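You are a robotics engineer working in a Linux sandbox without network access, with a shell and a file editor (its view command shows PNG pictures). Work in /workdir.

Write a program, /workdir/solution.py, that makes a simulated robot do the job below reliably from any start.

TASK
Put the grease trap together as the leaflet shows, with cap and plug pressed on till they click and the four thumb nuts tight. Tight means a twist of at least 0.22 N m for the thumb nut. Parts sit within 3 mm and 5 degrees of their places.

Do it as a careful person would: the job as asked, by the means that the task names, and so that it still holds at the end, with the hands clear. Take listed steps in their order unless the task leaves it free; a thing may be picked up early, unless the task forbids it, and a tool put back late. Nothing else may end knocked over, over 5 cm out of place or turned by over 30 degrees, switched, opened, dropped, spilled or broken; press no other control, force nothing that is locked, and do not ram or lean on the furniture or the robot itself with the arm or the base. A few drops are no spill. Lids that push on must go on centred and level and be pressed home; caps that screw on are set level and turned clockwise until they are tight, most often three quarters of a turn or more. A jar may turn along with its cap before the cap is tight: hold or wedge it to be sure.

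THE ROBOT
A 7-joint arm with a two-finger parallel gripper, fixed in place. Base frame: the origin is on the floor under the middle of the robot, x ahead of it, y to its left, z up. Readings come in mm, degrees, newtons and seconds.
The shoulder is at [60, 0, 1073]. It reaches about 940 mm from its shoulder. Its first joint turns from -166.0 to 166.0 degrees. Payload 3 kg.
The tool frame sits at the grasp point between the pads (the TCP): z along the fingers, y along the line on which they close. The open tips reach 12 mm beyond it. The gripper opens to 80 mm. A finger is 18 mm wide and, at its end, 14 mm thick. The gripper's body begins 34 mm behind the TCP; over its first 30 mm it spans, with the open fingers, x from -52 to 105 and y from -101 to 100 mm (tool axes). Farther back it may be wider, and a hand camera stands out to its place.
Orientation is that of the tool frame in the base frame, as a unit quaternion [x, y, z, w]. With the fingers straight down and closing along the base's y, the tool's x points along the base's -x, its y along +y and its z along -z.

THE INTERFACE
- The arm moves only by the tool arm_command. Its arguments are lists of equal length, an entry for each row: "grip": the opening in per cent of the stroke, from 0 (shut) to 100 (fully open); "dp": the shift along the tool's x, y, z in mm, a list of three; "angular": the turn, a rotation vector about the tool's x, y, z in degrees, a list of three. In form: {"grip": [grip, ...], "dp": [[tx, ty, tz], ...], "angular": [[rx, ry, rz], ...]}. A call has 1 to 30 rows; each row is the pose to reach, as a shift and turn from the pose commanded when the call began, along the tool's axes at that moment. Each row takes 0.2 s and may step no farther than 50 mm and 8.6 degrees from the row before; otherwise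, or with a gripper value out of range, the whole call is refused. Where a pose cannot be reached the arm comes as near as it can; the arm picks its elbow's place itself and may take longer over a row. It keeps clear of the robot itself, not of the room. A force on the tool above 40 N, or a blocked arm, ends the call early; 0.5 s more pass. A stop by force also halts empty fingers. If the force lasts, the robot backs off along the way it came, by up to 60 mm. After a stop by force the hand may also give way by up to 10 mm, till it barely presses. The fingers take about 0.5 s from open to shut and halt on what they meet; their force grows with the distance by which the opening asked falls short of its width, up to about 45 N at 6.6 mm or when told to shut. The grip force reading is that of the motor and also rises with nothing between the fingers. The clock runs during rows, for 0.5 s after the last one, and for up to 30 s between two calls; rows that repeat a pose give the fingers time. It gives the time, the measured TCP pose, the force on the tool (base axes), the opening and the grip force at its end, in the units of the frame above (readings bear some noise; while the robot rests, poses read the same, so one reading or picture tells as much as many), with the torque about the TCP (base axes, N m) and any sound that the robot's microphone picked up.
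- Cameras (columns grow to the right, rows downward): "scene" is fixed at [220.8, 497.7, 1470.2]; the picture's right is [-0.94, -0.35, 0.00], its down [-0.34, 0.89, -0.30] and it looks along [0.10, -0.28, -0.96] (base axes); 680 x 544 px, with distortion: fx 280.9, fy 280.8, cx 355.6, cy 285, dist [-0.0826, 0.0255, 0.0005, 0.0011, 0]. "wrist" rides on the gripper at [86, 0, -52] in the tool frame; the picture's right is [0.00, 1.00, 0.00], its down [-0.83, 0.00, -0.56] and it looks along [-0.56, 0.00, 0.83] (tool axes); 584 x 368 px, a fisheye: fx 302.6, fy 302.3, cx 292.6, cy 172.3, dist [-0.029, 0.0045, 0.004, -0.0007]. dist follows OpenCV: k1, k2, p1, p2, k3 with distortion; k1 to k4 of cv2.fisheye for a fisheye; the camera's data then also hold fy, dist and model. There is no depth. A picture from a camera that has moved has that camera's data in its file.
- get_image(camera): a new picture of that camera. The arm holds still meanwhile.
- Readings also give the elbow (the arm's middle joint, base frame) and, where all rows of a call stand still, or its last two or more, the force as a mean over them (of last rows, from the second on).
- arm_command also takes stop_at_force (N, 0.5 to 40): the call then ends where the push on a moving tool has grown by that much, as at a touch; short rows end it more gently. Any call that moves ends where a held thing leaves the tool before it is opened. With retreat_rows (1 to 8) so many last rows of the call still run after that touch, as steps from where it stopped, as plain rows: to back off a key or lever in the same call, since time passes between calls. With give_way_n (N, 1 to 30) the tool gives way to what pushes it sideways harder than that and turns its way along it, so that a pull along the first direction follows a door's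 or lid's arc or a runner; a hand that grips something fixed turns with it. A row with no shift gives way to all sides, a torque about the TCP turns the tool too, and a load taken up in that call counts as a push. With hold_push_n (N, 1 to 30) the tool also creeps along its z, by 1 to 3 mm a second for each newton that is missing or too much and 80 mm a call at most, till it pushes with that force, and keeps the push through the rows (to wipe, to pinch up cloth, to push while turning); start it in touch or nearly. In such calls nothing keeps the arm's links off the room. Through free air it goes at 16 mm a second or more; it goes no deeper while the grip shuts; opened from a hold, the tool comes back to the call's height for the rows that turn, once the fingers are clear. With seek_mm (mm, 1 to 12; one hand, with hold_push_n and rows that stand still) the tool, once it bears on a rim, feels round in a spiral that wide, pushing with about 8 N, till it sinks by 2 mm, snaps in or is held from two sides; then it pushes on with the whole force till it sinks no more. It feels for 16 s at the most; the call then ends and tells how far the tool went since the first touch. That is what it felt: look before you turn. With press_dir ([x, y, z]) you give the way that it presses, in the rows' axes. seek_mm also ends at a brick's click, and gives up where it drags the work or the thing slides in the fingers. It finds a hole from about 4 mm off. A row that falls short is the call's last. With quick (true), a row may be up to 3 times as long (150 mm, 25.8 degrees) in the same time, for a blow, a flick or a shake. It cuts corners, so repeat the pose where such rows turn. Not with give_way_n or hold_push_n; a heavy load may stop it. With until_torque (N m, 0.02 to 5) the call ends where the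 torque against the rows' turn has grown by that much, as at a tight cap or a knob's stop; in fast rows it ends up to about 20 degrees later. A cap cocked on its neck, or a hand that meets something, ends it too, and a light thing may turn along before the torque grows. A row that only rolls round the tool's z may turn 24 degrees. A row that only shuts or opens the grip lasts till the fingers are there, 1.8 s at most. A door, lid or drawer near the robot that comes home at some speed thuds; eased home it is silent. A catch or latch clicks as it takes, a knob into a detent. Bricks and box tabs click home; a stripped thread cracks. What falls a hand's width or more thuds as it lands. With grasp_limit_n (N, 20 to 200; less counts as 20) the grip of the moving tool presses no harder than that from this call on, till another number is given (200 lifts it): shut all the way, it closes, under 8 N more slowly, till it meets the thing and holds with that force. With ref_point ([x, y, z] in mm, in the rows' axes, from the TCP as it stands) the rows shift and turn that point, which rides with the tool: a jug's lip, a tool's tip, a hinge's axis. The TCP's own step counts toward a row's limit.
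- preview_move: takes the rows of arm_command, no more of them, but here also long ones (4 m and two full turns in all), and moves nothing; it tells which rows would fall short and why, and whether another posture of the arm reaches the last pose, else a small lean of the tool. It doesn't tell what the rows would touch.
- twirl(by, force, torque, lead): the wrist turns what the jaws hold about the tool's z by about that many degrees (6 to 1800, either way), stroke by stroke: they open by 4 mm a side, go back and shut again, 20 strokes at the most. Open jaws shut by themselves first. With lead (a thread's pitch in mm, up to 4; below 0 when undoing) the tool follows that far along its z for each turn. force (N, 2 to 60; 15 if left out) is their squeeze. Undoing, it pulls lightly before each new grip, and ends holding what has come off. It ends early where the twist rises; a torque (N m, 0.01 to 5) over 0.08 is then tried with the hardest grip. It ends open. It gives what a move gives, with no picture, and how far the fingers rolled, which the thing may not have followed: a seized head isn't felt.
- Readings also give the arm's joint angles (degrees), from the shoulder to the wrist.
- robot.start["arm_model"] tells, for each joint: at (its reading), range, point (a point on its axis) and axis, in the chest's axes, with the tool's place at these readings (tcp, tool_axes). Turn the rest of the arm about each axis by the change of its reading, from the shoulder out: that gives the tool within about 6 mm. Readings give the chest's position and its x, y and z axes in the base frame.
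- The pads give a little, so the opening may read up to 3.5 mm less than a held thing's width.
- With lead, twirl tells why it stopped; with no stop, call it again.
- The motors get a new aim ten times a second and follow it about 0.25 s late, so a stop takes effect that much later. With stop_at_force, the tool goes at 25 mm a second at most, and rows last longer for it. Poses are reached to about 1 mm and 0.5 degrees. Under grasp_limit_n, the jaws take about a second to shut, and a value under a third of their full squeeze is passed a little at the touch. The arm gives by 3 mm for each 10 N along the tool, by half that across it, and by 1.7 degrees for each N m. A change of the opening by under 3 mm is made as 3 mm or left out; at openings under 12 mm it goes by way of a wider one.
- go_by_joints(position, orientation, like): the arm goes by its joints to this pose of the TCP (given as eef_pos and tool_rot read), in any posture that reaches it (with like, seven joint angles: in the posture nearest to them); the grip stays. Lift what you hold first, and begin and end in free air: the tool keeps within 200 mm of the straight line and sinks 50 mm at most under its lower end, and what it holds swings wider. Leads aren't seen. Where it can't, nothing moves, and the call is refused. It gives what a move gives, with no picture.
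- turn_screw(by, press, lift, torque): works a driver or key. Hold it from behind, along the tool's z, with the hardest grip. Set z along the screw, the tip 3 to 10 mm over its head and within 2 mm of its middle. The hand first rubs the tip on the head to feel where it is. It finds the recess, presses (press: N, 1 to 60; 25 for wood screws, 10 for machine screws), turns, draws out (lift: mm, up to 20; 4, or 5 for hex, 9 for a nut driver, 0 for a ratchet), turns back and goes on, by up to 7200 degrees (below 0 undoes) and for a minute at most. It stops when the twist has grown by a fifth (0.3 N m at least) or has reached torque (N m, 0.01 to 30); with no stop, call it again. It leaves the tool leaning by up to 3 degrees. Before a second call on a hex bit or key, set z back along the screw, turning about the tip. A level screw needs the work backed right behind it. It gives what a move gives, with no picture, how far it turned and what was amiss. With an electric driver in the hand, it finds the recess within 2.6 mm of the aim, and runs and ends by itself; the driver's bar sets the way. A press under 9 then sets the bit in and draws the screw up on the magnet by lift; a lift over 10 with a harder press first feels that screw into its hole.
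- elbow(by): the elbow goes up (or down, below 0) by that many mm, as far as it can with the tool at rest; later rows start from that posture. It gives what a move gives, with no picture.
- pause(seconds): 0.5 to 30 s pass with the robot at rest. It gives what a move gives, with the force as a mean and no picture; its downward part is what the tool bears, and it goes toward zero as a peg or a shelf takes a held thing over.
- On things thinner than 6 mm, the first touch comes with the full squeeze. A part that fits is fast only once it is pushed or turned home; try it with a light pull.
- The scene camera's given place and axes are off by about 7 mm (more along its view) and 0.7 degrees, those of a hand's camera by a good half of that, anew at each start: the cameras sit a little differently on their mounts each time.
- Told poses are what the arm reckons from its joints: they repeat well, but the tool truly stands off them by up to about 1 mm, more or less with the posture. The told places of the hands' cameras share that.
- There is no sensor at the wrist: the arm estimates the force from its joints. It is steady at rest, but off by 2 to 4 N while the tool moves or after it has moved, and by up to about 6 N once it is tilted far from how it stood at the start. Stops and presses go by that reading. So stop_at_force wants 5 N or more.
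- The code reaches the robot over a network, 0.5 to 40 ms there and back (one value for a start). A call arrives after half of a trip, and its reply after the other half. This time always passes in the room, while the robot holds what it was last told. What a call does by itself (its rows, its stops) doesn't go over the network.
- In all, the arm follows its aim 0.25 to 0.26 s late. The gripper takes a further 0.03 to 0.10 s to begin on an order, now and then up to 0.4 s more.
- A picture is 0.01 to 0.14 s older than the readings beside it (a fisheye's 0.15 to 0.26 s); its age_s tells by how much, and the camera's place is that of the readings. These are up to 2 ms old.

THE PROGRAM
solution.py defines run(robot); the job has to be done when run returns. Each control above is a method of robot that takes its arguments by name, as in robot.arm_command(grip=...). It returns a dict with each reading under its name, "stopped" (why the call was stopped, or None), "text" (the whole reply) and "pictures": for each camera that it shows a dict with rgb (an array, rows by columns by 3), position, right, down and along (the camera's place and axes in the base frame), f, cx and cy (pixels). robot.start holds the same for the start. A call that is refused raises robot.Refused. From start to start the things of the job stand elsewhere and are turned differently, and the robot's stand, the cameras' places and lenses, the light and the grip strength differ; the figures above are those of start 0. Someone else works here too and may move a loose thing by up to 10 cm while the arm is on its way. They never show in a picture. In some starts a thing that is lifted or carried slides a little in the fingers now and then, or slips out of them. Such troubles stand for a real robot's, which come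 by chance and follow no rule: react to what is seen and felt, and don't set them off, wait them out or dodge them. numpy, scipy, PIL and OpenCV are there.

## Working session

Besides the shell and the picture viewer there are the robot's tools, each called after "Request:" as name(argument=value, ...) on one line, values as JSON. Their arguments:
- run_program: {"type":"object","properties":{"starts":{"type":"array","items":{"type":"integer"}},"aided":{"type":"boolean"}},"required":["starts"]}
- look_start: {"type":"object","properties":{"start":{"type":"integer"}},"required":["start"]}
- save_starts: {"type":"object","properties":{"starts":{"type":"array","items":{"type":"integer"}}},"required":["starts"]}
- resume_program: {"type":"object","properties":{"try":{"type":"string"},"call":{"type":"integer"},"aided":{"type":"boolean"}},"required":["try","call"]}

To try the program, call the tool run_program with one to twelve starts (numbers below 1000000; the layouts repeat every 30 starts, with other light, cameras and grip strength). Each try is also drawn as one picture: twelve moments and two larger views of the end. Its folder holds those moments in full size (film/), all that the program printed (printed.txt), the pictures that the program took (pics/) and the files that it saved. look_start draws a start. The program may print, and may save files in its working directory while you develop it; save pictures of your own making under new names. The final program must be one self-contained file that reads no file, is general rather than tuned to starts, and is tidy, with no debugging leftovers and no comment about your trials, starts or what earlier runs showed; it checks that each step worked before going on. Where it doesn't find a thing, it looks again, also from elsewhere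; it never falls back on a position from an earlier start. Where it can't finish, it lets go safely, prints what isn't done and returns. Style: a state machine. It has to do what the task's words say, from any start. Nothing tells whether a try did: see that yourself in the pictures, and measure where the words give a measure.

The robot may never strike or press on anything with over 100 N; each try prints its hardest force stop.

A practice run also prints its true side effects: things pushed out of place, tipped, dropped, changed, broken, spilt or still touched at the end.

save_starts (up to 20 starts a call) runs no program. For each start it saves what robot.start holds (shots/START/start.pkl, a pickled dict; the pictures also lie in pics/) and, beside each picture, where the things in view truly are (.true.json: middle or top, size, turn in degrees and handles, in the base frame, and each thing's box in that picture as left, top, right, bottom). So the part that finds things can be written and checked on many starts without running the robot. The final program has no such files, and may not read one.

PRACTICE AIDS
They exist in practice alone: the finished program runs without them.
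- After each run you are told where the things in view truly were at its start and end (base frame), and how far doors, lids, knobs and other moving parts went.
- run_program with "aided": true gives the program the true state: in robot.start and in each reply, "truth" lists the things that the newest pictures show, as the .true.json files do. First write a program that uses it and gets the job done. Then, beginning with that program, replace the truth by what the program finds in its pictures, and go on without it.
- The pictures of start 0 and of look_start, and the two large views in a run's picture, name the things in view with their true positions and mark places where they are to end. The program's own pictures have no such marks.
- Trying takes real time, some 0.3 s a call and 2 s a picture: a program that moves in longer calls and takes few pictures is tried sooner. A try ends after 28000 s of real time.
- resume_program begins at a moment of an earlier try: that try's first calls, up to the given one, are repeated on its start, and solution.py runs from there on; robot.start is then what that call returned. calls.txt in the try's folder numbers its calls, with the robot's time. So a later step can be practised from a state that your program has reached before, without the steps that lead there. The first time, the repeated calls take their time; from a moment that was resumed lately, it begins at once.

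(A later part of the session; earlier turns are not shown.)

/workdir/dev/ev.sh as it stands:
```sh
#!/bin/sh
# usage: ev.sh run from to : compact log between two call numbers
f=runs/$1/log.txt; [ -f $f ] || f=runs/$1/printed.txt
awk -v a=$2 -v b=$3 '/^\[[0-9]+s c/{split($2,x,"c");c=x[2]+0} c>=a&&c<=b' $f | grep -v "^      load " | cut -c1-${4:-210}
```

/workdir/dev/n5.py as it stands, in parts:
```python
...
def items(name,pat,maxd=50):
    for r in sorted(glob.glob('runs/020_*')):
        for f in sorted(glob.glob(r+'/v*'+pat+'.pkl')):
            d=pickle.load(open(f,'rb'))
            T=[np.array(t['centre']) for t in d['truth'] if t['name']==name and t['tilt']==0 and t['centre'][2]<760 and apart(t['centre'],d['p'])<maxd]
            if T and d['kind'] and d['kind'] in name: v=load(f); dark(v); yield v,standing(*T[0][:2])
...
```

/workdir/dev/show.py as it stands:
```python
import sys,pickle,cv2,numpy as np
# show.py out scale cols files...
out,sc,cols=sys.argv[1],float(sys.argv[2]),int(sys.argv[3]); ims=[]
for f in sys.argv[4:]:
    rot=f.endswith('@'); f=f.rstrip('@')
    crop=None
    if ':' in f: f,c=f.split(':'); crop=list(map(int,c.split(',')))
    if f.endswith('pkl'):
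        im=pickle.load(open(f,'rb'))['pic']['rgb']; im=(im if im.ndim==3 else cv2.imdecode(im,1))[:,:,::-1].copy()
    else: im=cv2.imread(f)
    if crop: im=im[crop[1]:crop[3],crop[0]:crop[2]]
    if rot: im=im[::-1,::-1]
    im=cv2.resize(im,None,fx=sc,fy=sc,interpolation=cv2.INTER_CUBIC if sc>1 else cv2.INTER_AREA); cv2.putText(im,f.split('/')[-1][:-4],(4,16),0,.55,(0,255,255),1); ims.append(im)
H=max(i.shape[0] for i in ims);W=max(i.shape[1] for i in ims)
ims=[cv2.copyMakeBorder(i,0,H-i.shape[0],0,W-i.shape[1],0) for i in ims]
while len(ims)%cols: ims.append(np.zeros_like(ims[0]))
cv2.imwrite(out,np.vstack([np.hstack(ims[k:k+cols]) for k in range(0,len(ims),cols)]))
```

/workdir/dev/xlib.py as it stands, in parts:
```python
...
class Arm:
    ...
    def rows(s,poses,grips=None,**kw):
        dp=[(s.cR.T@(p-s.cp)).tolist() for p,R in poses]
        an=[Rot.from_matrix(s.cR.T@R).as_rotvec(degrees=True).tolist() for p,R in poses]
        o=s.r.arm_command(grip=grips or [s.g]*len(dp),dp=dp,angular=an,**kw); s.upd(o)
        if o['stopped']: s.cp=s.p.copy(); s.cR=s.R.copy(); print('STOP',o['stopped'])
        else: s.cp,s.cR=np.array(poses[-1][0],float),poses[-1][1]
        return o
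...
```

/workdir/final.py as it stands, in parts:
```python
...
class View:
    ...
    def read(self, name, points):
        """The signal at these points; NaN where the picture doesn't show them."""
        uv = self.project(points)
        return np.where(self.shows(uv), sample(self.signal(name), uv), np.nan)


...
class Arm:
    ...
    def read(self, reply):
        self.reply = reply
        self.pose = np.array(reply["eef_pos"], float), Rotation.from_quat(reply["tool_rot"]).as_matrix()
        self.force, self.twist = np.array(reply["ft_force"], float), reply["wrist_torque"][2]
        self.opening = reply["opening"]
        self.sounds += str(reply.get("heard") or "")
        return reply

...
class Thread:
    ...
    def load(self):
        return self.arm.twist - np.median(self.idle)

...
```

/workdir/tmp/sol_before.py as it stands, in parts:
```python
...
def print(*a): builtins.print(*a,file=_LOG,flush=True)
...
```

```bash
cd /workdir; grep -a -E "^\[" runs/057_start228/log.txt | awk '/washer/{f=1} f' | cut -c1-170 | sed -n 1,75p
```

```text
[538s c229 572r] go_on washer 
[538s c229 572r] find washer 
[545s c233 579r] approach washer at [210.3 476.3 740. ] tilt 0 pitch 4 roll 0 off 0 slant 0 swerve 0 aside False spin 10 room 10
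[557s c236 586r] take washer 
[568s c240 595r] bring washer held [ 1.5  0.  14.6] open 24.2 F [-1.   0.8  0.9]
[572s c243 601r] insert washer 
[580s c246 614r] settle washer 
[593s c260 627r] release washer over 0.9 F [-1.5  1.2  1.8] xy [-0.1 -1. ]
[596s c263 629r] check washer sounds 
[598s c265 631r] go_on washer 
[598s c265 631r] find washer 
[610s c272 640r] approach washer at [405.1 250.5 740. ] tilt 0 pitch 0 roll 0 off 0 slant 0 swerve 0 aside False spin 10 room 12
[622s c275 647r] take washer 
[633s c279 656r] bring washer held [-0.   0.  14.1] open 25.0 F [-0.9  0.6  0.6]
[636s c282 660r] insert washer 
[640s c283 665r] settle washer 
[653s c297 679r] release washer over 0.7 F [-1.8  0.2  0.8] xy [-0.3  0.4]
[656s c300 683r] check washer sounds 
[661s c305 686r] go_on washer 
[661s c305 686r] find washer 
[668s c309 696r] approach washer at [422.7 372.4 740. ] tilt 0 pitch 12 roll 0 off 0 slant 1 swerve 0 aside False spin 0 room 10
[682s c312 704r] take washer 
[693s c316 714r] bring washer held [ 2.9  0.  15.3] open 24.2 F [-1.2  1.5  2.1]
[697s c319 720r] insert washer 
[704s c322 741r] settle washer 
[717s c336 759r] release washer over 0.2 F [0.4 0.8 2. ] xy [-0.9 -1.3]
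[720s c339 763r] check washer sounds 
[721s c341 765r] go_on washer 
[721s c341 765r] find washer 
[728s c345 773r] approach washer at [613.7 448.6 740. ] tilt 0 pitch 8 roll 0 off 0 slant 1 swerve 0 aside False spin 130 room 7
[739s c348 780r] take washer 
[750s c352 789r] bring washer held [ 1.6  0.  14.6] open 25.0 F [-1.3 -0.6  1.6]
[756s c355 796r] insert washer 
[763s c358 812r] settle washer 
[776s c372 828r] release washer over 0.6 F [0.3 0.  1.3] xy [-0.2 -1.5]
[778s c375 831r] check washer sounds 
[780s c377 832r] go_on thumb nut 
[780s c377 832r] find thumb nut 
[787s c381 840r] approach thumb nut at [247.1 431.7 740. ] tilt 0 pitch 0 roll 0 off 0 slant 0 swerve 0 aside False spin 10 room 12
[799s c384 848r] take thumb nut 
[811s c388 857r] bring thumb nut held [ 0.4  0.  23. ] open 34.3 F [-1.6  0.6  0.6]
[819s c392 866r] insert thumb nut 
[821s c393 871r] screw thumb nut over 8.6 F [-2.1  1.3  0.3] xy [-0.2  0.5]
[915s c433 1176r] release thumb nut over 0.1 F [0.8 2.6 2.5] xy [-0.4  0.7]
[917s c436 1186r] check thumb nut sounds 
[920s c438 1188r] go_on thumb nut 
[920s c438 1188r] find thumb nut 
[929s c442 1196r] approach thumb nut at [354.5 391.9 740. ] tilt 0 pitch 0 roll 0 off 0 slant 0 swerve 0 aside False spin 10 room 12
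[940s c445 1204r] take thumb nut 
[952s c449 1213r] bring thumb nut held [-0.2  0.  22.4] open 34.3 F [0.1 1.1 0.6]
[978s c459 1241r] step_back thumb nut 
[997s c465 1257r] retake washer 
[1005s c471 1268r] approach washer at [410.9 437.6 898.1] tilt 2 pitch 0 roll 0 off 0 slant 0 swerve 0 aside False spin -10 room 2
[1015s c474 1274r] take washer 
[1022s c477 1294r] lost washer at [411.9 439.  925.1] local [  79.8 -108.2  185.1]
[1026s c482 1306r] check washer sounds 
[1044s c492 1319r] retake washer 
[1053s c498 1330r] approach washer at [396.7 424.1 897.1] tilt 1 pitch 0 roll 0 off 0 slant 0 swerve 0 aside False spin 10 room 12
[1060s c501 1334r] take washer 
[1068s c504 1366r] lost washer at [398.8 425.5 946.3] local [  82.1 -104.8  206.3]
[1072s c509 1374r] check washer sounds 
[1089s c519 1387r] retake washer 
[1099s c525 1398r] approach washer at [391.4 416.  897.3] tilt 1 pitch 0 roll 0 off 0 slant 0 swerve 0 aside False spin -0 room 2
[1108s c528 1404r] take washer 
[1115s c531 1433r] lost washer at [393.6 418.5 926.4] local [  82.3 -105.1  186.4]
[1120s c536 1443r] check washer sounds 
[1137s c546 1456r] retake washer 
[1146s c552 1469r] approach washer at [377.3 402.  898.1] tilt 2 pitch 0 roll 0 off 0 slant 0 swerve 0 aside False spin -20 room 1
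[1158s c555 1476r] take washer 
[1165s c558 1496r] lost washer at [377.7 403.3 931.2] local [  79.  -108.3  191.2]
[1170s c563 1506r] check washer sounds 
[1190s c576 1520r] retake washer 
[1194s c578 1522r] find thumb nut 
[1201s c582 1529r] approach thumb nut at [547.5 310.5 740. ] tilt 0 pitch 0 roll 0 off 0 slant 0 swerve 0 aside False spin 50 room 12
[1211s c585 1535r] take thumb nut 
```

```bash
cd /workdir; sh dev/ev.sh 057_start228 352 377 230 | grep -a -v "noted"; sh dev/ev.sh 057_start228 449 478 200 | grep -a -v "noted\|thumb nut \[" | head -60; ls runs/057_start228/*.pkl | sed -n 62,96p | xargs -n1 basename | tr '\n' ' '
```

```text
[750s c352 789r] bring washer held [ 1.6  0.  14.6] open 25.0 F [-1.3 -0.6  1.6]
    look v073_bring [306.6 559.4 949.6] spin 10 err [ 0.1  0.2 -0.1] q3 5.9
      truth held [ 0.2 -0.3  4.1] 0 nylon washer
      fit measure_held [ 1.  -0.9  0.   0.   0.   0. ] sup 0.54 shown 0.65
      fit track_trap [-1.7  1.1  0.   0.   0.   0. ] sup 0.79 shown 0.30
[756s c355 796r] insert washer 
      >> 762.7 [305.2 559.5 911.8] [-2.   0.9  2.2] open 25.0 ['the tool went since the first touch: [-0.6, -1.3, -17.2]', 'stopped in row 5: it sank and bears again, or is held from two sides; the commanded pose is now the measur
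[763s c358 812r] settle washer 
      feel 24.2 F [-1.4 -0.5  1.6] head 179.7 aim 179.7
      feel 25.0 F [-1.6  0.1  2.6] head 170.7 aim 170.7
      feel 24.6 F [-0.5  0.5  1.7] head 161.7 aim 161.7
      feel 24.2 F [-2.1  0.3  1.6] head 152.7 aim 152.7
[776s c372 828r] release washer over 0.6 F [0.3 0.  1.3] xy [-0.2 -1.5]
[778s c375 831r] check washer sounds 
    look v074_check [ 294.4  534.4 1010. ] spin -0 err [0.2 0.3 0. ] q3 6.8
      fit track_trap [ 0.6 -0.1  0.   0.   0.  -0. ] sup 0.93 shown 0.93
      fit_part shows_seated [306.  561.4 895.6] tilt 0 [-0.6 -0.3 -1.4  0.   0.   0. ] sup 0.75 shown 1.00
[780s c377 832r] go_on thumb nut 
[780s c377 832r] find thumb nut 
    look v075_find [ 218.7  365.3 1039.6] spin -0 err [ 0.2 -0.  -0.4] q3 4.8
    look v076_find [ 310.3  402.4 1039.4] spin 98 err [-0.3  0.7 -0.6] q3 -9.8
      fit_part confirm [247.1 431.7 740. ] tilt 0 [-1.1  0.5  0.   0.   0.   0.4] sup 0.89 shown 1.00
[952s c449 1213r] bring thumb nut held [-0.2  0.  22.4] open 34.3 F [0.1 1.1 0.6]
    look v083_bring [419.5 446.7 957.1] spin 185 err [-0.6  0.  -0.3] q3 -2.8
      fit measure_held [ 0.9 -0.1  0.   0.   0.   0. ] sup 0.89 shown 1.00
      fit track_trap [-0.6 -2.1  0.   0.   0.  -0.1] sup 0.85 shown 0.38
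      fit_part shows_seated [417.6 444.9 901.6] tilt 0 [ 0.2 -0.7  4.6  0.   0.   0. ] sup 0.44 shown 0.42
    look v084_bring [ 398.9  421.8 1009.6] spin -0 err [-0.2 -0.3 -0.4] q3 -7.9
      fit track_trap [-0.   0.9  0.   0.   0.  -0.1] sup 0.92 shown 0.55
      fit_part shows_seated [418.4 446.5 898.1] tilt 0 [-0.3  0.2  1.1  0.   0.   0. ] sup 0.18 shown 0.88
    look v085_bring [ 441.6  427.2 1009.4] spin 93 err [-0.2 -0.2 -0.6] q3 -3.2
      fit track_trap [-1.5 -0.5  0.   0.   0.   0.5] sup 0.88 shown 0.59
      fit_part shows_seated [418.2 446.8 896.5] tilt 0 [ 0.1  0.  -0.5  0.   0.   0. ] sup 0.22 shown 1.00
    look v086_bring [ 388.3  450.9 1009.5] spin -62 err [-0.2 -0.5 -0.5] q3 -4.9
      fit track_trap [ 0.8  0.8  0.   0.   0.  -0.6] sup 0.84 shown 0.46
      fit_part shows_seated [418.1 446.2 898.2] tilt 0 [ 0.5 -0.4  1.2  0.   0.   0. ] sup 0.23 shown 0.90
[978s c459 1241r] step_back thumb nut 
[997s c465 1257r] retake washer 
    look v087_retake [ 393.9  514.5 1060.1] spin -0 err [-0.1  0.5  0.1] q3 -0.4
      fit track_trap [ 0. -0.  0.  0.  0.  0.] sup 0.90 shown 0.92
    look v088_retake [ 400.5  422.7 1039.4] spin 0 err [ 0.   0.  -0.6] q3 -2.5
    look v089_retake [ 442.9  427.3 1039.6] spin 93 err [ 0.2  0.1 -0.4] q3 0.4
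      fit_part seat_fits [418.6 446.  893.4] tilt 3 [-0.5 -0.5 -3.6 -2.8  1.5  0. ] sup 0.24 shown 1.00
      fit_part seat_fits [418.8 444.3 906.6] tilt 2 [ 0.8 -1.6 -1.4 -0.4  1.7  0. ] sup 0.27 shown 1.00
      fit_part seat_fits [420.1 444.  922.8] tilt 1 [ 2.  -0.9  3.8  0.8  0.5  0. ] sup 0.19 shown 1.00
      fit_part seat_fits [419.1 444.  929.8] tilt 2 [ 1.3 -1.6 -0.2 -0.4  1.5  0. ] sup 0.16 shown 1.00
      fit_part seat_fits [410.9 437.6 898.1] tilt 2 [ 0.3 -0.2  1.1 -1.3  1.   0. ] sup 0.84 shown 1.00
      fit_part seat_fits [448.9 413.5 893. ] tilt 4 [-0.4  3.2 -4.   3.8  1.7  0. ] sup 0.23 shown 1.00
      fit_part seat_fits [407.3 433.4 906.1] tilt 8 [ 0.1  1.1 -1.9 -7.5 -0.1  0. ] sup 0.51 shown 1.00
      fit_part seat_fits [440.5 409.7 907.4] tilt 2 [-0.7  0.8 -0.6  1.7  1.1  0. ] sup 0.21 shown 1.00
      fit_part seat_fits [487.9 437.2 907.1] tilt 4 [-0.   2.2 -0.9 -3.   2.5  0. ] sup 0.28 shown 1.00
      fit_part seat_fits [403.1 428.6 916.3] tilt 10 [-0.8  1.  -2.7 -9.4 -2.3  0. ] sup 0.37 shown 1.00
      fit_part seat_fits [433.9 407.2 919.8] tilt 2 [-0.7  0.6  0.8  2.1  1.3  0. ] sup 0.22 shown 1.00
      fit_part seat_fits [399.4 422.3 928.5] tilt 3 [ 0.4 -0.6 -1.5 -2.5 -1.1  0. ] sup 0.32 shown 1.00
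      fit_part seat_fits [428.  404.5 929.3] tilt 1 [-0.7 -0.  -0.7  0.8  1.1  0. ] sup 0.25 shown 1.00
[1005s c471 1268r] approach washer at [410.9 437.6 898.1] tilt 2 pitch 0 roll 0 off 0 slant 0 swerve 0 aside False spin -10 room 2
    look v090_approach [411.6 438.2 961.7] spin -10 err [ 0.3  0.6 -0.1] q3 -9.4
      truth nylon washer [306.0, 560.0, 902.0] tilt 0 local [-80.7 -98.9 162. ]
      truth nylon washer [411.0, 437.0, 903.0] tilt 1 local [  80.6 -110.3  163. ]
      truth nylon washer [445.0, 697.0, 901.0] tilt 0 local [-80.9  96.2 161. ]
      truth nylon washer [557.0, 584.0, 901.0] tilt 0 local [ 78.2  96.9 161. ]
      fit_part approach [411.  437.8 897.9] tilt 1 [-0.1  0.2 -0.2  0.5 -1.1  0. ] sup 0.74 shown 1.00
      view sup 0.74
[1015s c474 1274r] take washer 
      >> 1021.5 [411.9 439.  925.1] [-1.   0.1  1.4] open 0.0 ['stopped in row 5: the held thing left the tool; the commanded pose is now the measured one']
[1022s c477 1294r] lost washer at [411.9 439.  925.1] local [  79.8 -108.2  185.1]
    look v091_lost [ 368.   383.5 1080.1] spin -0 err [-0.1 -0.9  0.1] q3 -7.1
      truth nylon washer [299.0, 555.0, 902.0] tilt 0 local [ -82.  -107.4  162. ]
      truth nylon washer [396.0, 424.0, 902.0] tilt 0 local [  79.4 -130.1  162. ]
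      truth nylon washer [448.0, 680.0, 901.0] tilt 0 local [-66.7  86.5 161. ]
      truth nylon washer [551.0, 557.0, 901.0] tilt 0 local [ 93.2  73.7 161. ]
v062_approach.pkl v063_bring.pkl v064_check.pkl v065_find.pkl v066_find.pkl v067_approach.pkl v068_bring.pkl v069_check.pkl v070_find.pkl v071_find.pkl v072_approach.pkl v073_bring.pkl v074_check.pkl v075_find.pkl v076_find.pkl v077_approach.pkl v078_bring.pkl v079_check.pkl v080_find.pkl v081_find.pkl v082_approach.pkl v083_bring.pkl v084_bring.pkl v085_bring.pkl v086_bring.pkl v087_retake.pkl v088_retake.pkl v089_retake.pkl v090_approach.pkl v091_lost.pkl v092_check.pkl v093_check.pkl v094_check.pkl v095_check.pkl v096_check.pkl 
```

```bash
cd /workdir; d=runs/057_start228; sh dev/ev.sh 057_start228 283 305 200 | grep -a -v "noted"; python3 - <<'E'
import pickle,glob,numpy as np
for f in sorted(glob.glob('/workdir/runs/057_start228/v0[5-9]*.pkl'))[:42]:
    d=pickle.load(open(f,'rb'))
    for t in d['truth']:
        if 'washer' in t['name'] and np.hypot(t['centre'][0]-415,t['centre'][1]-442)<40 and t['centre'][2]>800: print(f[-18:-4].split('/')[-1],t['centre'],t['tilt'],end=' | ')
E
python3 dev/show.py tmp/o.png 0.85 3 $d/v060*.pkl $d/v061*.pkl $d/v083*.pkl $d/v084*.pkl $d/v085*.pkl $d/v090*.pkl
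```

```text
[640s c283 665r] settle washer 
      feel 24.2 F [-1.2  0.7  1.5] head 164.5 aim 164.5
      feel 25.0 F [ 0.2 -0.3  0.4] head 155.5 aim 155.5
      feel 25.0 F [-0.4  1.5  2.1] head 146.5 aim 146.5
      feel 25.0 F [-1.2 -0.3  0.9] head 137.5 aim 137.5
[653s c297 679r] release washer over 0.7 F [-1.8  0.2  0.8] xy [-0.3  0.4]
[656s c300 683r] check washer sounds 
    look v064_check [ 399.5  423.5 1009.8] spin 0 err [ 0.1  0.1 -0.2] q3 7.9
      fit track_trap [-0.  -0.2  0.   0.   0.   0.2] sup 0.96 shown 0.79
      fit_part shows_seated [418.3 446.3 895.2] tilt 0 [ 0.2 -0.4 -1.8  0.   0.   0. ] sup 0.74 shown 1.00
[661s c305 686r] go_on washer 
[661s c305 686r] find washer 
    look v065_find [ 373.4  321.8 1039.8] spin 0 err [-0.2 -0.2 -0.2] q3 -1.0
    look v066_find [ 472.2  323.7 1039.9] spin 98 err [-0.3  0.4 -0.1] q3 -9.7
      fit_part confirm [422.7 372.4 740. ] tilt 0 [-0.4 -0.1  0.   0.   0.   0. ] sup 0.80 shown 1.00
v063_bring [419.0, 446.0, 939.0] 0 | v064_check [417.0, 446.0, 902.0] 0 | v065_find [417.0, 446.0, 902.0] 0 | v066_find [417.0, 446.0, 902.0] 0 | v067_approach [417.0, 446.0, 902.0] 0 | v068_bring [417.0, 446.0, 902.0] 0 | v069_check [417.0, 446.0, 902.0] 0 | v070_find [417.0, 446.0, 902.0] 0 | v071_find [417.0, 446.0, 902.0] 0 | v072_approach [417.0, 446.0, 902.0] 0 | v073_bring [417.0, 446.0, 902.0] 0 | v074_check [417.0, 446.0, 902.0] 0 | v075_find [417.0, 446.0, 902.0] 0 | v076_find [417.0, 446.0, 902.0] 0 | v077_approach [417.0, 446.0, 902.0] 0 | v078_bring [417.0, 446.0, 902.0] 0 | v079_check [411.0, 437.0, 903.0] 1 | v080_find [411.0, 437.0, 903.0] 1 | v081_find [411.0, 437.0, 903.0] 1 | v082_approach [411.0, 437.0, 903.0] 1 | v083_bring [411.0, 437.0, 903.0] 1 | v084_bring [411.0, 437.0, 903.0] 1 | v085_bring [411.0, 437.0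, 903.0] 1 | v086_bring [411.0, 437.0, 903.0] 1 | v087_retake [411.0, 437.0, 903.0] 1 | v088_retake [411.0, 437.0, 903.0] 1 | v089_retake [411.0, 437.0, 903.0] 1 | v090_approach [411.0, 437.0, 903.0] 1 | v091_lost [396.0, 424.0, 902.0] 0 | 
```

View /workdir/tmp/o.png

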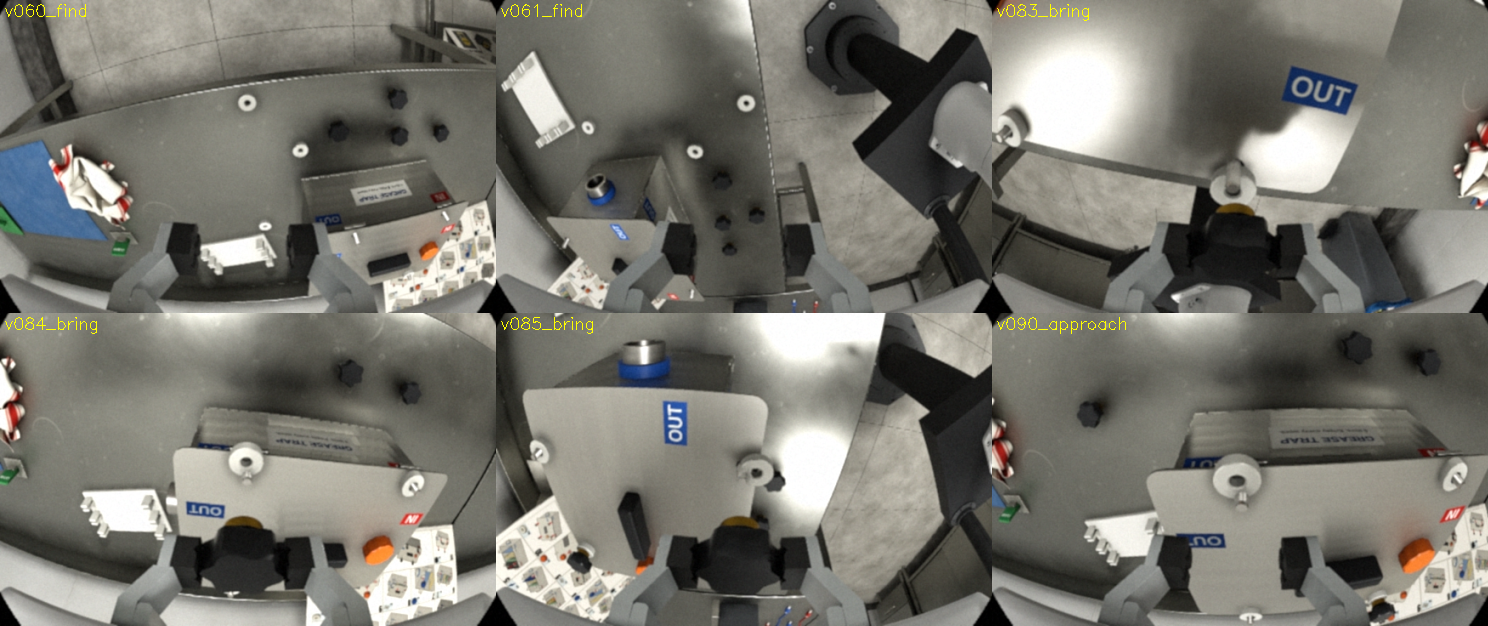

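```bash
cd /workdir; ls dev; python3 - <<'E'
import pickle
d=pickle.load(open('/workdir/runs/057_start228/v079_check.pkl','rb')); print([t for t in d['truth'] if 'washer' in t['name']][0]); print([t for t in d['truth'] if 'lid' in t['name']][0])
E
for r in $(ls runs | sed 's/_.*//' | sort -u | tail -24); do n=$(ls -d runs/${r}_* | wc -l); s=$(cat runs/${r}_*/log.txt 2>/dev/null | grep -a -c "\] settle"); echo -n "$r:n$n,settle$s,back$(cat runs/${r}_*/log.txt 2>/dev/null| grep -a -c '\] step_back'),uns$(cat runs/${r}_*/log.txt 2>/dev/null| grep -a -c '\] unscrew'),screw$(cat runs/${r}_*/log.txt 2>/dev/null| grep -a -c '\] screw') "; done
```

```text
c1.py
cast.py
cast2.py
cast3.py
cast4.py
crop.py
dlib.py
dlog.py
drum.py
e1.py
e2.py
e3.py
e4.py
e5.py
e6.py
e7.py
ed.py
ev.sh
f1.py
f2.py
f3.py
f4.py
fallen_ev.py
fallen_ev2.py
fallen_set.py
g1.py
g2.py
g3.py
g4.py
g5.py
g6.py
g7.py
g8.py
jumps.py
k.py
k2.py
l1.py
leaf.py
leaf2.py
lint.py
mc_settle.py
mj_ring.py
mj_ring2.py
mj_ring3.py
mk.sh
n1.py
n2.py
n3.py
n4.py
n5.py
n6.py
p1.py
p2.py
p3.py
p4.py
p5.py
p6.py
p7.py
p8.py
probe_j.py
probe_j2.py
probe_k.py
probe_p.py
probe_r.py
probe_s.py
probe_t.py
probe_w.py
replan.py
show.py
slips.py
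t1.py
t_cast.py
tl.py
tr.py
under.py
under2.py
under3.py
vlib.py
w1.py
w2.py
w3.py
wfeel.py
wheld.py
wy.py
wyaw.py
wz.py
x1.py
x10.py
x2.py
x3.py
x4.py
x5.py
x6.py
x7.py
x8.py
xlib.py
{'name': 'nylon washer', 'centre': [306.0, 560.0, 902.0], 'size': [26.0, 25.0, 9.0], 'yaw': -154.0, 'tilt': 0, 'foot_top_z': [897.0, 906.0]}
{'name': 'trap lid', 'centre': [432.0, 572.0, 909.0], 'size': [274.0, 220.0, 33.0], 'yaw': -46.0, 'tilt': 0, 'foot_top_z': [892.0, 925.0]}
026:n1,settle0,back0,uns0,screw0 027:n12,settle0,back0,uns0,screw40 028:n1,settle0,back0,uns0,screw0 029:n1,settle0,back0,uns0,screw0 030:n1,settle0,back0,uns0,screw0 031:n1,settle0,back0,uns0,screw0 032:n12,settle0,back0,uns0,screw9 033:n12,settle0,back0,uns0,screw48 034:n1,settle0,back0,uns0,screw0 035:n1,settle0,back0,uns0,screw0 036:n1,settle0,back0,uns0,screw0 037:n1,settle0,back0,uns0,screw0 038:n1,settle0,back0,uns1,screw1 039:n12,settle0,back3,uns1,screw48 040:n12,settle0,back5,uns0,screw44 041:n2,settle4,back0,uns12,screw4 050:n12,settle46,back0,uns0,screw12 051:n12,settle45,back1,uns2,screw47 052:n2,settle0,back0,uns0,screw0 053:n5,settle0,back0,uns0,screw0 054:n12,settle43,back1,uns0,screw43 055:n1,settle0,back0,uns0,screw0 056:n6,settle0,back0,uns0,screw0 057:n12,settle45,back4,uns0,screw41 
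```

```bash
cd /workdir; head -30 dev/mc_settle.py; echo ...; head -40 dev/mj_ring3.py; python3 -c "import mujoco; print(mujoco.__version__)" 2>&1 | tail -1; cat dev/jumps.py | head -30
```

```text
import numpy as np
rng=np.random.default_rng(0); wrap=lambda a,l,p:(a-l)%p+l
risk=lambda e:np.interp(np.abs(wrap(e,-9,18)),np.arange(9)+.5,[.004,.08,.23,.45,.8,1,.92,.6,.12])/.47
def trial(starts,tol,gain):
    c=rng.uniform(0,36); off=rng.uniform(0,.37)
    for k,s in enumerate(starts):
        A=s+np.array([-13.5,13.5,4.5,-4.5]); w=[]
        for a in A:
            u=rng.random(); c+=rng.normal()*(4.5 if u<.12 else .6 if u<.3 else 0)
            w.append(np.round((23*np.cos(np.radians(wrap(c-a,-18,36)))+off+rng.normal()*.09)/.37)*.37)
        ph=np.angle((w-np.mean(w))@np.exp(10j*np.radians(A)),deg=True)/10; miss=wrap(9-ph,-9,18)
        close=k and abs(miss)<tol; c+=miss*(gain if close else 1)+rng.normal()*.3
        if close: break
    return risk(c-9),k+1,wrap(c-9,-9,18)
for cfg in [((0,),2,.5),((0,2),2,.5),((0,2,-2),2,.5),((0,2,-2,1),2,.5),((0,2,-2,1,-1),1.5,.5),((0,2,-2,1,-1),2.5,.6),((0,0,0,0,0),2,.6),((0,2,-2,1,-1,3,-3),1,.5)]:
    r=np.array([trial(*cfg) for _ in range(6000)]); print(cfg,r[:,:2].mean(0).round(3),r[:,2].std().round(2))
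...
import mujoco,numpy as np,sys,itertools
from scipy.spatial.transform import Rotation as R
np.set_printoptions(precision=2,suppress=True,linewidth=170)
def ring(kind,ri=.0044,ro=.013):
    g='';assets=''
    for k in range(10):
        a=2*np.pi*(k+.5)/10
        if kind=='box':
            g+=f'<geom type="box" size="{(ro-ri)/2} {ro*np.tan(np.pi/10)} .0045" pos="{(ro+ri)/2*np.cos(a)} {(ro+ri)/2*np.sin(a)} .0045" euler="0 0 {np.degrees(a)}"/>'
        else:
            v=[(r*np.cos(b)/np.cos(np.pi/10),r*np.sin(b)/np.cos(np.pi/10),z) for r in (ri,ro) for b in (a-np.pi/10,a+np.pi/10) for z in (0,.009)]
            assets+=f'<mesh name="m{k}" vertex="{" ".join(str(x) for p in v for x in p)}"/>'; g+=f'<geom type="mesh" mesh="m{k}"/>'
    return assets,g
rng=np.random.default_rng(0); h=.0045
def boxes(L): return ''.join(f'<geom type="box" size="{(b-a)/2} {(d-c)/2} .0025" pos="{(a+b)/2} {(c+d)/2} -.0025"/>' for a,b,c,d in L)
O={'cyl':'<geom type="cylinder" size=".004 .012" pos=".08 .098 .007"/>','holes':boxes([(-.139,.139,-.098+h,.098-h),(-.139,.139,.098+h,.111),(-.08+h,.08-h,.098-h,.098+h),(.08+h,.139,.098-h,.098+h)])}
for kind,other,flag,margin in itertools.product((sys.argv[1],),O,('nativeccd="enable"','nativeccd="disable"'),(0,.0003)):
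    assets,g=ring(kind)
    m=mujoco.MjModel.from_xml_string(f'<mujoco><option><flag {flag} multiccd="enable"/></option><default><geom margin="{margin}"/></default><asset>{assets}</asset><worldbody><body><freejoint/>{O[other]}</body><body><freejoint/>{g}</body></worldbody></mujoco>')
    d=mujoco.MjData(m); N=400000; bad=[]
    yaw=rng.uniform(0,36,N); tl=10**rng.uniform(-17,-2.5,N)[:,None]*rng.normal(size=(N,2)); pen=10**rng.uniform(-8,-3.7,N); off=rng.uniform(-.0004,.0004,(N,2))
    if other=='cyl':
        a=np.radians(yaw+18+36*rng.integers(0,10,N)); off=np.c_[np.cos(a),np.sin(a)]*(.0004+pen)[:,None]+np.c_[-np.sin(a),np.cos(a)]*rng.uniform(-1.3e-4,1.3e-4,N)[:,None]
    B=R.from_euler('z',rng.uniform(0,360,N)[:,None],degrees=True)*R.from_rotvec(10**rng.uniform(-12,-3,N)[:,None]*rng.normal(size=(N,3)))
    q=(B*R.from_rotvec(np.c_[tl,0*yaw])*R.from_euler('z',yaw[:,None],degrees=True)).as_quat()[:,[3,0,1,2]]; qb=B.as_quat()[:,[3,0,1,2]]
    p=B.apply(np.c_[off+[.08,.098],-pen])+[.5,.4,.9]
    Q=np.c_[np.tile([.5,.4,.9],(N,1)),qb,p,q]
    for i in range(N):
        d.qpos[:]=Q[i]; mujoco.mj_kinematics(m,d); mujoco.mj_collision(m,d)
        if d.ncon:
            k=d.contact.dist.argmin()
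            if d.contact.dist[k]<-.002: bad.append((yaw[i],d.contact.dist[k]*1e3,np.log10(np.hypot(*tl[i])),np.log10(pen[i]),*off[i]*1e3,*d.contact.frame[k,:3],*d.contact.geom[k]))
    bad=np.array(bad); print(kind,other,flag,margin,len(bad),flush=True)
    if len(bad): print(np.histogram(bad[:,0],36,(0,36))[0]); print(bad[:4])
3.10.0
import pickle,glob,numpy as np,sys,re
n=0
for r in sorted(glob.glob('runs/0[2-9]*')):
    fs=sorted(glob.glob(r+'/v*.pkl'))
    if len(fs)<30 or '050' in r[:9]: continue
    seat={}; lid=None; done=set(); nuts={}; got=0
    for f in fs[10:]:
        d=pickle.load(open(f,'rb')); T=d.get('truth') or []
        L=[t for t in T if 'lid' in t['name'] and t['centre'][2]>900]
        if not L or L[0]['centre'][2]>912: continue
        lid=L[0]; a=np.radians(lid['yaw']); R=np.array([[np.cos(a),np.sin(a)],[-np.sin(a),np.cos(a)]])
        def loc(t):
            l=R@(np.array(t['centre'][:2])-lid['centre'][:2]); return (int(np.sign(l[0])),int(np.sign(l[1]))),np.hypot(*(np.abs(l)-(80,98)))
        W=[t for t in T if 'washer' in t['name']]; now={}
        for t in W:
            k,off=loc(t)
            if off<2.5 and 899<t['centre'][2]<903.5: now[k]=(t['yaw']-lid['yaw'])%360
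        odd=[t for t in W if t['centre'][2]>890 and (loc(t)[1]>3.5 or t['centre'][2]>904) and np.linalg.norm(np.subtract(t['centre'],d['p']))>25]
        for k in seat:
            if k not in now and k not in done and ([t for t in odd if loc(t)[0]==k] or (len(W)>=3 and d['seat'] and (np.sign(d['seat'][0]),np.sign(d['seat'][1]))==k and 'bring' not in f and not d['held'])):
                done.add(k); print(r[5:],f.split('/')[-1][:-4],'stud',k,'rel',seat[k],'nut',nuts.get(k),'at work',d['seat'] and (int(np.sign(d['seat'][0])),int(np.sign(d['seat'][1]))),d['kind'],'nuts',{q:v[0] for q,v in nuts.items()},[(round(loc(t)[1]),t['centre'][2],t['tilt']) for t in odd if loc(t)[0]==k])
        seat.update(now)
        for t in T:
            if 'nut' in t['name'] and t['centre'][2]>910 and loc(t)[1]<3 and t['centre'][2]<926: nuts[loc(t)[0]]=(t['centre'][2],(t['yaw']-lid['yaw'])%360)
    n+=len(nuts)>=2
print(n,'runs with nuts')
```

```bash
cd /workdir; cat > dev/wstat.py <<'E'
import pickle,glob,sys,re,numpy as np
from multiprocessing import Pool
ST=[(x,y) for x in (-80,80) for y in (-98,98)]
def one(r):
    H={s:[] for s in ST}
    for f in sorted(glob.glob(r+'/v*.pkl')):
        d=pickle.load(open(f,'rb'))
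        if not d.get('truth') or d['done']<8: continue
        L=[t for t in d['truth'] if t['name']=='trap lid']
        if not L: continue
        a=np.radians(L[0]['yaw']); R=np.array([[np.cos(a),-np.sin(a)],[np.sin(a),np.cos(a)]])
        nuts=[(np.array(t['centre'][:2])-L[0]['centre'][:2])@R for t in d['truth'] if 'nut' in t['name'] and 900<t['centre'][2]<935]
        for t in d['truth']:
            if 'washer' in t['name'] and 890<t['centre'][2]<925:
                p=(np.array(t['centre'][:2])-L[0]['centre'][:2])@R; s=min(ST,key=lambda s:np.hypot(*(p-s)))
                if np.hypot(*(p-s))<40: H[s].append((f.split('/')[-1][:-4],p-s,t['yaw']-L[0]['yaw'],t['tilt'],t['centre'][2],any(np.hypot(*(n-s))<6 for n in nuts),d['done']))
    return r,H
if __name__=='__main__':
    R=Pool(2).map(one,[r for p in sys.argv[1:] for r in sorted(glob.glob(f'runs/{p}_*'))]); pickle.dump(R,open('tmp/wstat.pk','wb'))
E
python3 dev/wstat.py 039 040 050 051 054 057; python3 - <<'E'
import pickle,numpy as np
R=pickle.load(open('/workdir/tmp/wstat.pk','rb')); rows=[]
for r,H in R:
    for s,h in H.items():
        h=[x for x in h if 'bring' not in x[0] or x[6]>=12]
        k=next((i for i,x in enumerate(h) if 'check' in x[0]),None)
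        if k is None: continue
        h=h[k:]; y0=h[0][2]; ev=None
        for a,b in zip(h,h[1:]):
            if a[5]: break
            big=np.hypot(*(b[1]-a[1]))>3.5 or b[3]>4 or abs(b[4]-a[4])>2; dy=(b[2]-a[2]+180)%360-180
            if big or (abs(dy)>4 and not b[5]): ev=(b[0],b[6],'BIG' if big else 'turn',b[1].round(),round(dy),'nut' if b[5] else ''); y0=a[2]; break
        rows.append((r[5:],s,y0%18,y0%36,h[0][1].round(),ev))
for g in (('039','040'),('050','051','054','057')):
    S=[x for x in rows if x[0][:3] in g]
    print(g,len(S),'hist',np.histogram([x[2] for x in S],np.arange(-.5,18,2))[0],'events',np.histogram([x[2] for x in S if x[5]],np.arange(-.5,18,2))[0],'big',np.histogram([x[2] for x in S if x[5] and x[5][2]=='BIG'],np.arange(-.5,18,2))[0])
for x in rows:
    if x[5] and x[0][:2]=='05': print(*x)
E
```

```text
('039', '040') 88 hist [12 14 13  7  6  9  9  5 13] events [0 0 0 0 0 0 0 1 0] big [0 0 0 0 0 0 0 1 0]
('050', '051', '054', '057') 131 hist [ 0  0  6 13 60 48  4  0  0] events [0 0 2 0 1 1 0 0 0] big [0 0 2 0 1 0 0 0 0]
051_start163 (-80, -98) 9.0 27.0 [0. 0.] ('v112_check', 14, 'BIG', array([ 1., -1.]), 16, '')
057_start226 (80, -98) 4.0 22.0 [-0. -0.] ('v085_check', 13, 'BIG', array([-4.,  9.]), 52, '')
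057_start228 (-80, -98) 10.0 10.0 [ 0. -2.] ('v079_check', 12, 'turn', array([ 1., -1.]), -10, '')
057_start228 (80, -98) 5.0 23.0 [ 0. -0.] ('v079_check', 12, 'BIG', array([  3., -11.]), 5, '')
```

```bash
cd /workdir; python3 dev/mc_settle.py; python3 - <<'E'
import pickle,numpy as np,re,glob
R=dict(pickle.load(open('/workdir/tmp/wstat.pk','rb'))); out=[]
for r in R:
    if r[5:8] not in ('051','054','057'): continue
    L=open(r+'/log.txt').read()
    for m in re.finditer(r'settle washer \n((?:.*\n){4,7}?).*release washer over (\S+) F .* xy \[(.*)\]\n.*\n\s+look (v\d+_check)',L):
        w=[float(x) for x in re.findall(r'feel (\S+)',m.group(1))]
        for s,h in R[r].items():
            if h and [x for x in h if 'check' in x[0]][:1] and [x for x in h if 'check' in x[0]][0][0]==m.group(4):
                x=[x for x in h if 'check' in x[0]][0]; out.append((x[2]%18-9,w,r[5:]))
print(len(out),np.std([o[0] for o in out]))
for o in sorted(out,key=lambda o:-abs(o[0]))[:22]: print(o)
for o in out[:0]: print(o)
import collections
c=collections.defaultdict(list)
for e,w,_ in out:
    if len(w)==4: c[tuple(np.round((np.array(w)-min(w))/.38).astype(int).tolist())].append(int(e))
for k,v in sorted(c.items(),key=lambda kv:-len(kv[1])): print(k,v)
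E
```

```text
((0,), 2, 0.5) [0.266 1.   ] 2.0
((0, 2), 2, 0.5) [0.264 2.   ] 1.95
((0, 2, -2), 2, 0.5) [0.239 2.636] 1.89
((0, 2, -2, 1), 2, 0.5) [0.221 3.068] 1.82
((0, 2, -2, 1, -1), 1.5, 0.5) [0.212 3.309] 1.76
((0, 2, -2, 1, -1), 2.5, 0.6) [0.217 2.855] 1.84
((0, 0, 0, 0, 0), 2, 0.6) [0.198 2.599] 1.75
((0, 2, -2, 1, -1, 3, -3), 1, 0.5) [0.207 3.932] 1.78
131 1.6591774707298972
(-5.0, [24.5, 24.1, 24.5, 24.8], '057_start226')
(4.0, [24.8, 25.2, 24.8, 24.4], '051_start162')
(-4.0, [25.1, 24.4, 24.4, 24.6], '051_start166')
(-4.0, [24.8, 24.1, 24.1, 24.8], '051_start169')
(-4.0, [24.5, 23.8, 23.8, 24.5], '051_start176')
(4.0, [24.8, 24.9, 24.2, 24.8], '051_start181')
(4.0, [24.0, 24.5, 25.0, 24.5], '057_start225')
(-4.0, [24.8, 24.1, 24.5, 24.8], '057_start226')
(-4.0, [24.2, 25.0, 25.0, 25.0], '057_start228')
(-3.0, [25.0, 24.2, 24.6, 25.0], '051_start189')
(-3.0, [24.1, 24.9, 24.9, 24.6], '054_start210')
(-3.0, [24.9, 24.1, 24.3, 24.9], '054_start211')
(-3.0, [25.0, 24.4, 24.0, 24.2], '054_start218')
(3.0, [24.8, 24.1, 24.1, 24.8], '057_start227')
(-3.0, [24.6, 24.6, 24.0, 24.0], '057_start230')
(-3.0, [24.6, 24.2, 24.4, 25.0], '057_start231')
(2.0, [24.8, 25.2, 24.5, 24.5], '051_start163')
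(2.0, [24.8, 24.8, 24.1, 24.1], '051_start163')
(-2.0, [24.8, 24.2, 24.4, 25.1], '051_start166')
(2.0, [25.1, 24.9, 24.2, 24.6], '051_start174')
(-2.0, [24.8, 25.1, 24.8, 24.1], '051_start179')
(-2.0, [24.8, 25.1, 24.8, 24.1], '051_start179')
(2, 0, 1, 2) [-2, 1, 1, 1, 1, -1, -3, 0, -3, -1, 0, -4, 2, -2, 0]
(0, 2, 2, 1) [0, 1, 2, -2, -3, 2, -1, 0, -1, 1, -1]
(2, 0, 0, 2) [1, -4, -4, -2, 3, 1, 0, 1, 2]
(2, 1, 0, 2) [1, 0, -1, -1, 1, 1, -1, 0]
(1, 2, 2, 0) [0, 0, -1, 1, 2, 1, 1]
(2, 3, 2, 0) [1, -2, -2, 0, 2]
(2, 2, 0, 0) [2, -1, 2, 0, -3]
(2, 0, 1, 3) [1, 1, -1, 0, 1]
(3, 1, 0, 2) [1, -1, 1, 1, -1]
(2, 0, 0, 1) [-4, 0, 0, -1]
(1, 0, 0, 2) [-1, -2, 1, -1]
(1, 0, 0, 1) [1, 1, -1, 2]
(0, 2, 3, 1) [1, 0, 0]
(0, 2, 2, 0) [1, 1, -1]
(1, 0, 2, 2) [0, 1, -1]
(2, 0, 2, 2) [0, 0, 2]
(0, 1, 2, 2) [-1, -1, -1]
(1, 0, 1, 2) [-1, -5, -3]
(2, 2, 1, 0) [0, 0]
(2, 2, 0, 1) [2, -1]
(0, 0, 2, 2) [0, 1]
(1, 0, 2, 3) [0, 0]
(0, 1, 3, 1) [1, 4]
(2, 0, 2, 3) [0, 1]
(0, 0, 1, 1) [0, -1]
(1, 2, 1, 0) [4]
(1, 2, 0, 0) [2]
(0, 2, 3, 2) [0]
(2, 2, 0, 2) [4]
(1, 1, 0, 0) [0]
(0, 1, 2, 0) [2]
(0, 1, 3, 2) [-1]
(2, 1, 0, 0) [-1]
(3, 0, 1, 3) [1]
(3, 1, 0, 1) [-3]
(0, 1, 1, 1) [0]
(0, 2, 2, 2) [-4]
(0, 2, 1, 0) [1]
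(0, 0, 1, 3) [0]
(3, 2, 0, 1) [2]
(2, 3, 1, 0) [0]
(3, 2, 0, 2) [0]
```

```bash
cd /workdir; d=runs/057_start223; sed -n 92,101p $d/calls.txt; grep -a -E "^\[|truth|>>|shows_seated|calibrate" $d/log.txt | sed -n 2,36p | cut -c1-190; python3 - <<'E'
import pickle,numpy as np
for n in ('v023_check','v027_bring','v028_draw_out'):
    try: d=pickle.load(open(f'/workdir/runs/057_start223/{n}.pkl','rb'))
    except Exception as e: print(e); continue
    print(n,d['trap'][0].round(1),np.degrees(np.arctan2(d['trap'][1][1,0],d['trap'][1][0,0])).round(2),[(t['name'],t['centre'],t['yaw'],t['tilt']) for t in d['truth'] if 'plate' in t['name'] or 'grease' in t['name']])
E
python3 dev/show.py tmp/o.png 1.2 2 $d/v027*.pkl $d/v028*.pkl $d/v029*.pkl $d/v023*.pkl
```

```text
92 207.3 s arm_command
93 207.3 s get_image
94 208.5 s arm_command
95 213.4 s arm_command
96 216.4 s arm_command
97 222.3 s arm_command
98 227.8 s arm_command
99 230.3 s arm_command
100 232.5 s arm_command
101 234.8 s arm_command
[25s c21 22r] calibrate  
    look v008_calibrate [ 587.2  276.2 1059.5] spin 96 err [-0.2  0.  -0.5] q3 13.9
    look v009_calibrate [ 521.5  376.4 1059.8] spin -96 err [ 0.2  0.1 -0.2] q3 8.4
    look v010_calibrate [ 504.3  292.9 1060.3] spin 0 err [-0.  -0.3  0.3] q3 8.4
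    look v011_calibrate [554.3 325.8 964.9] spin 0 err [-0.1 -0.5 -0.1] q3 8.4
      fit calibrate [-1.  -5.   0.   0.   0.  -0.1] sup 0.82 shown 0.90 [-3.05, 6.31, -1.48, 0.09, 0.04, 0.01]
      fit calibrate [-0.   0.   0.   0.   0.   0.1] sup 0.85 shown 0.92 [-3.44, 6.17, -1.49, 0.05, 0.13, -0.06]
[43s c30 65r] find screen plate 
[62s c34 97r] approach screen plate at [611.8  16.5 748. ] tilt 0 pitch 0 roll 0 off 0 slant 0 swerve 0 aside False spin 90 room 8
[73s c37 104r] take screen plate 
[84s c41 114r] bring screen plate held [ -0.5   0.  131. ] open 4.0 F [ 0.1 -0.8 -2. ]
      truth held [ 1.1 -0.3 69.9] 0 screen plate
[89s c44 122r] insert screen plate 
[104s c47 140r] release screen plate over 0.1 F [ 0.2  0.5 -1.7] xy [ 0.5 -0.2]
[107s c50 142r] check screen plate sounds 
      fit_part shows_seated [559.  371.  748.5] tilt 0 [-0.1 -0.6  0.5  0.   0.   0.1] sup 0.45 shown 0.95
      fit_part shows_seated [558.4 371.1 749. ] tilt 0 [-0.3 -0.1  1.   0.   0.   0.3] sup 0.43 shown 1.00
      fit_part shows_seated [559.2 371.6 748.4] tilt 0 [0.4 0.1 0.4 0.  0.  0.1] sup 0.55 shown 1.00
[116s c56 151r] go_on weir plate 
[116s c56 151r] find weir plate 
[125s c60 160r] approach weir plate at [535.8  14.5 748. ] tilt 0 pitch 0 roll 0 off 0 slant 0 swerve 0 aside False spin 90 room 7
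[136s c63 166r] take weir plate 
[146s c67 177r] bring weir plate held [ -0.1   0.  130.3] open 4.0 F [ 0.7 -1.5 -1. ]
      truth held [ 1.2  0.1 69.3] 0 weir plate
[152s c70 183r] insert weir plate 
[166s c73 201r] release weir plate over 0.0 F [ 0.6  1.2 -1.5] xy [0.6 0.6]
[169s c76 204r] check weir plate sounds 
      fit_part shows_seated [560.4 319.7 750.2] tilt 0 [0.5 0.5 2.2 0.  0.  0.3] sup 0.61 shown 0.95
[171s c78 206r] go_on scum plate 
[171s c78 206r] find scum plate 
[182s c85 220r] approach scum plate at [574.   15.7 748. ] tilt 0 pitch -4 roll 0 off 0 slant 0 swerve 0 aside False spin 90 room 12
[192s c88 226r] take scum plate 
[203s c92 236r] bring scum plate held [ -8.7   0.  130.9] open 4.0 F [-1.2 -1.  -2.4]
      truth held [-0.1  0.4 69.2] 0 scum plate
[208s c95 244r] insert scum plate 
v023_check [559.5 324.9 740. ] -89.25 [('grease trap', [559.0, 325.0, 828.0], -89.0, 0), ('screen plate', [559.0, 371.0, 818.0], -179.0, 0), ('weir plate', [559.0, 319.0, 818.0], -179.0, 0), ('scum plate', [573.0, 15.0, 817.0], -88.0, 0)]
v027_bring [559.8 325.4 740. ] -89.08 [('grease trap', [559.0, 325.0, 828.0], -89.0, 0), ('screen plate', [559.0, 371.0, 818.0], -179.0, 0), ('weir plate', [559.0, 319.0, 818.0], -179.0, 0), ('scum plate', [561.0, 267.0, 1004.0], -179.0, 0)]
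v028_draw_out [559.4 325.  740. ] -89.18 [('grease trap', [559.0, 325.0, 828.0], -89.0, 0), ('screen plate', [559.0, 371.0, 818.0], -179.0, 0), ('weir plate', [559.0, 319.0, 818.0], -179.0, 0), ('scum plate', [504.0, 289.0, 1022.0], -147.0, 3)]
```

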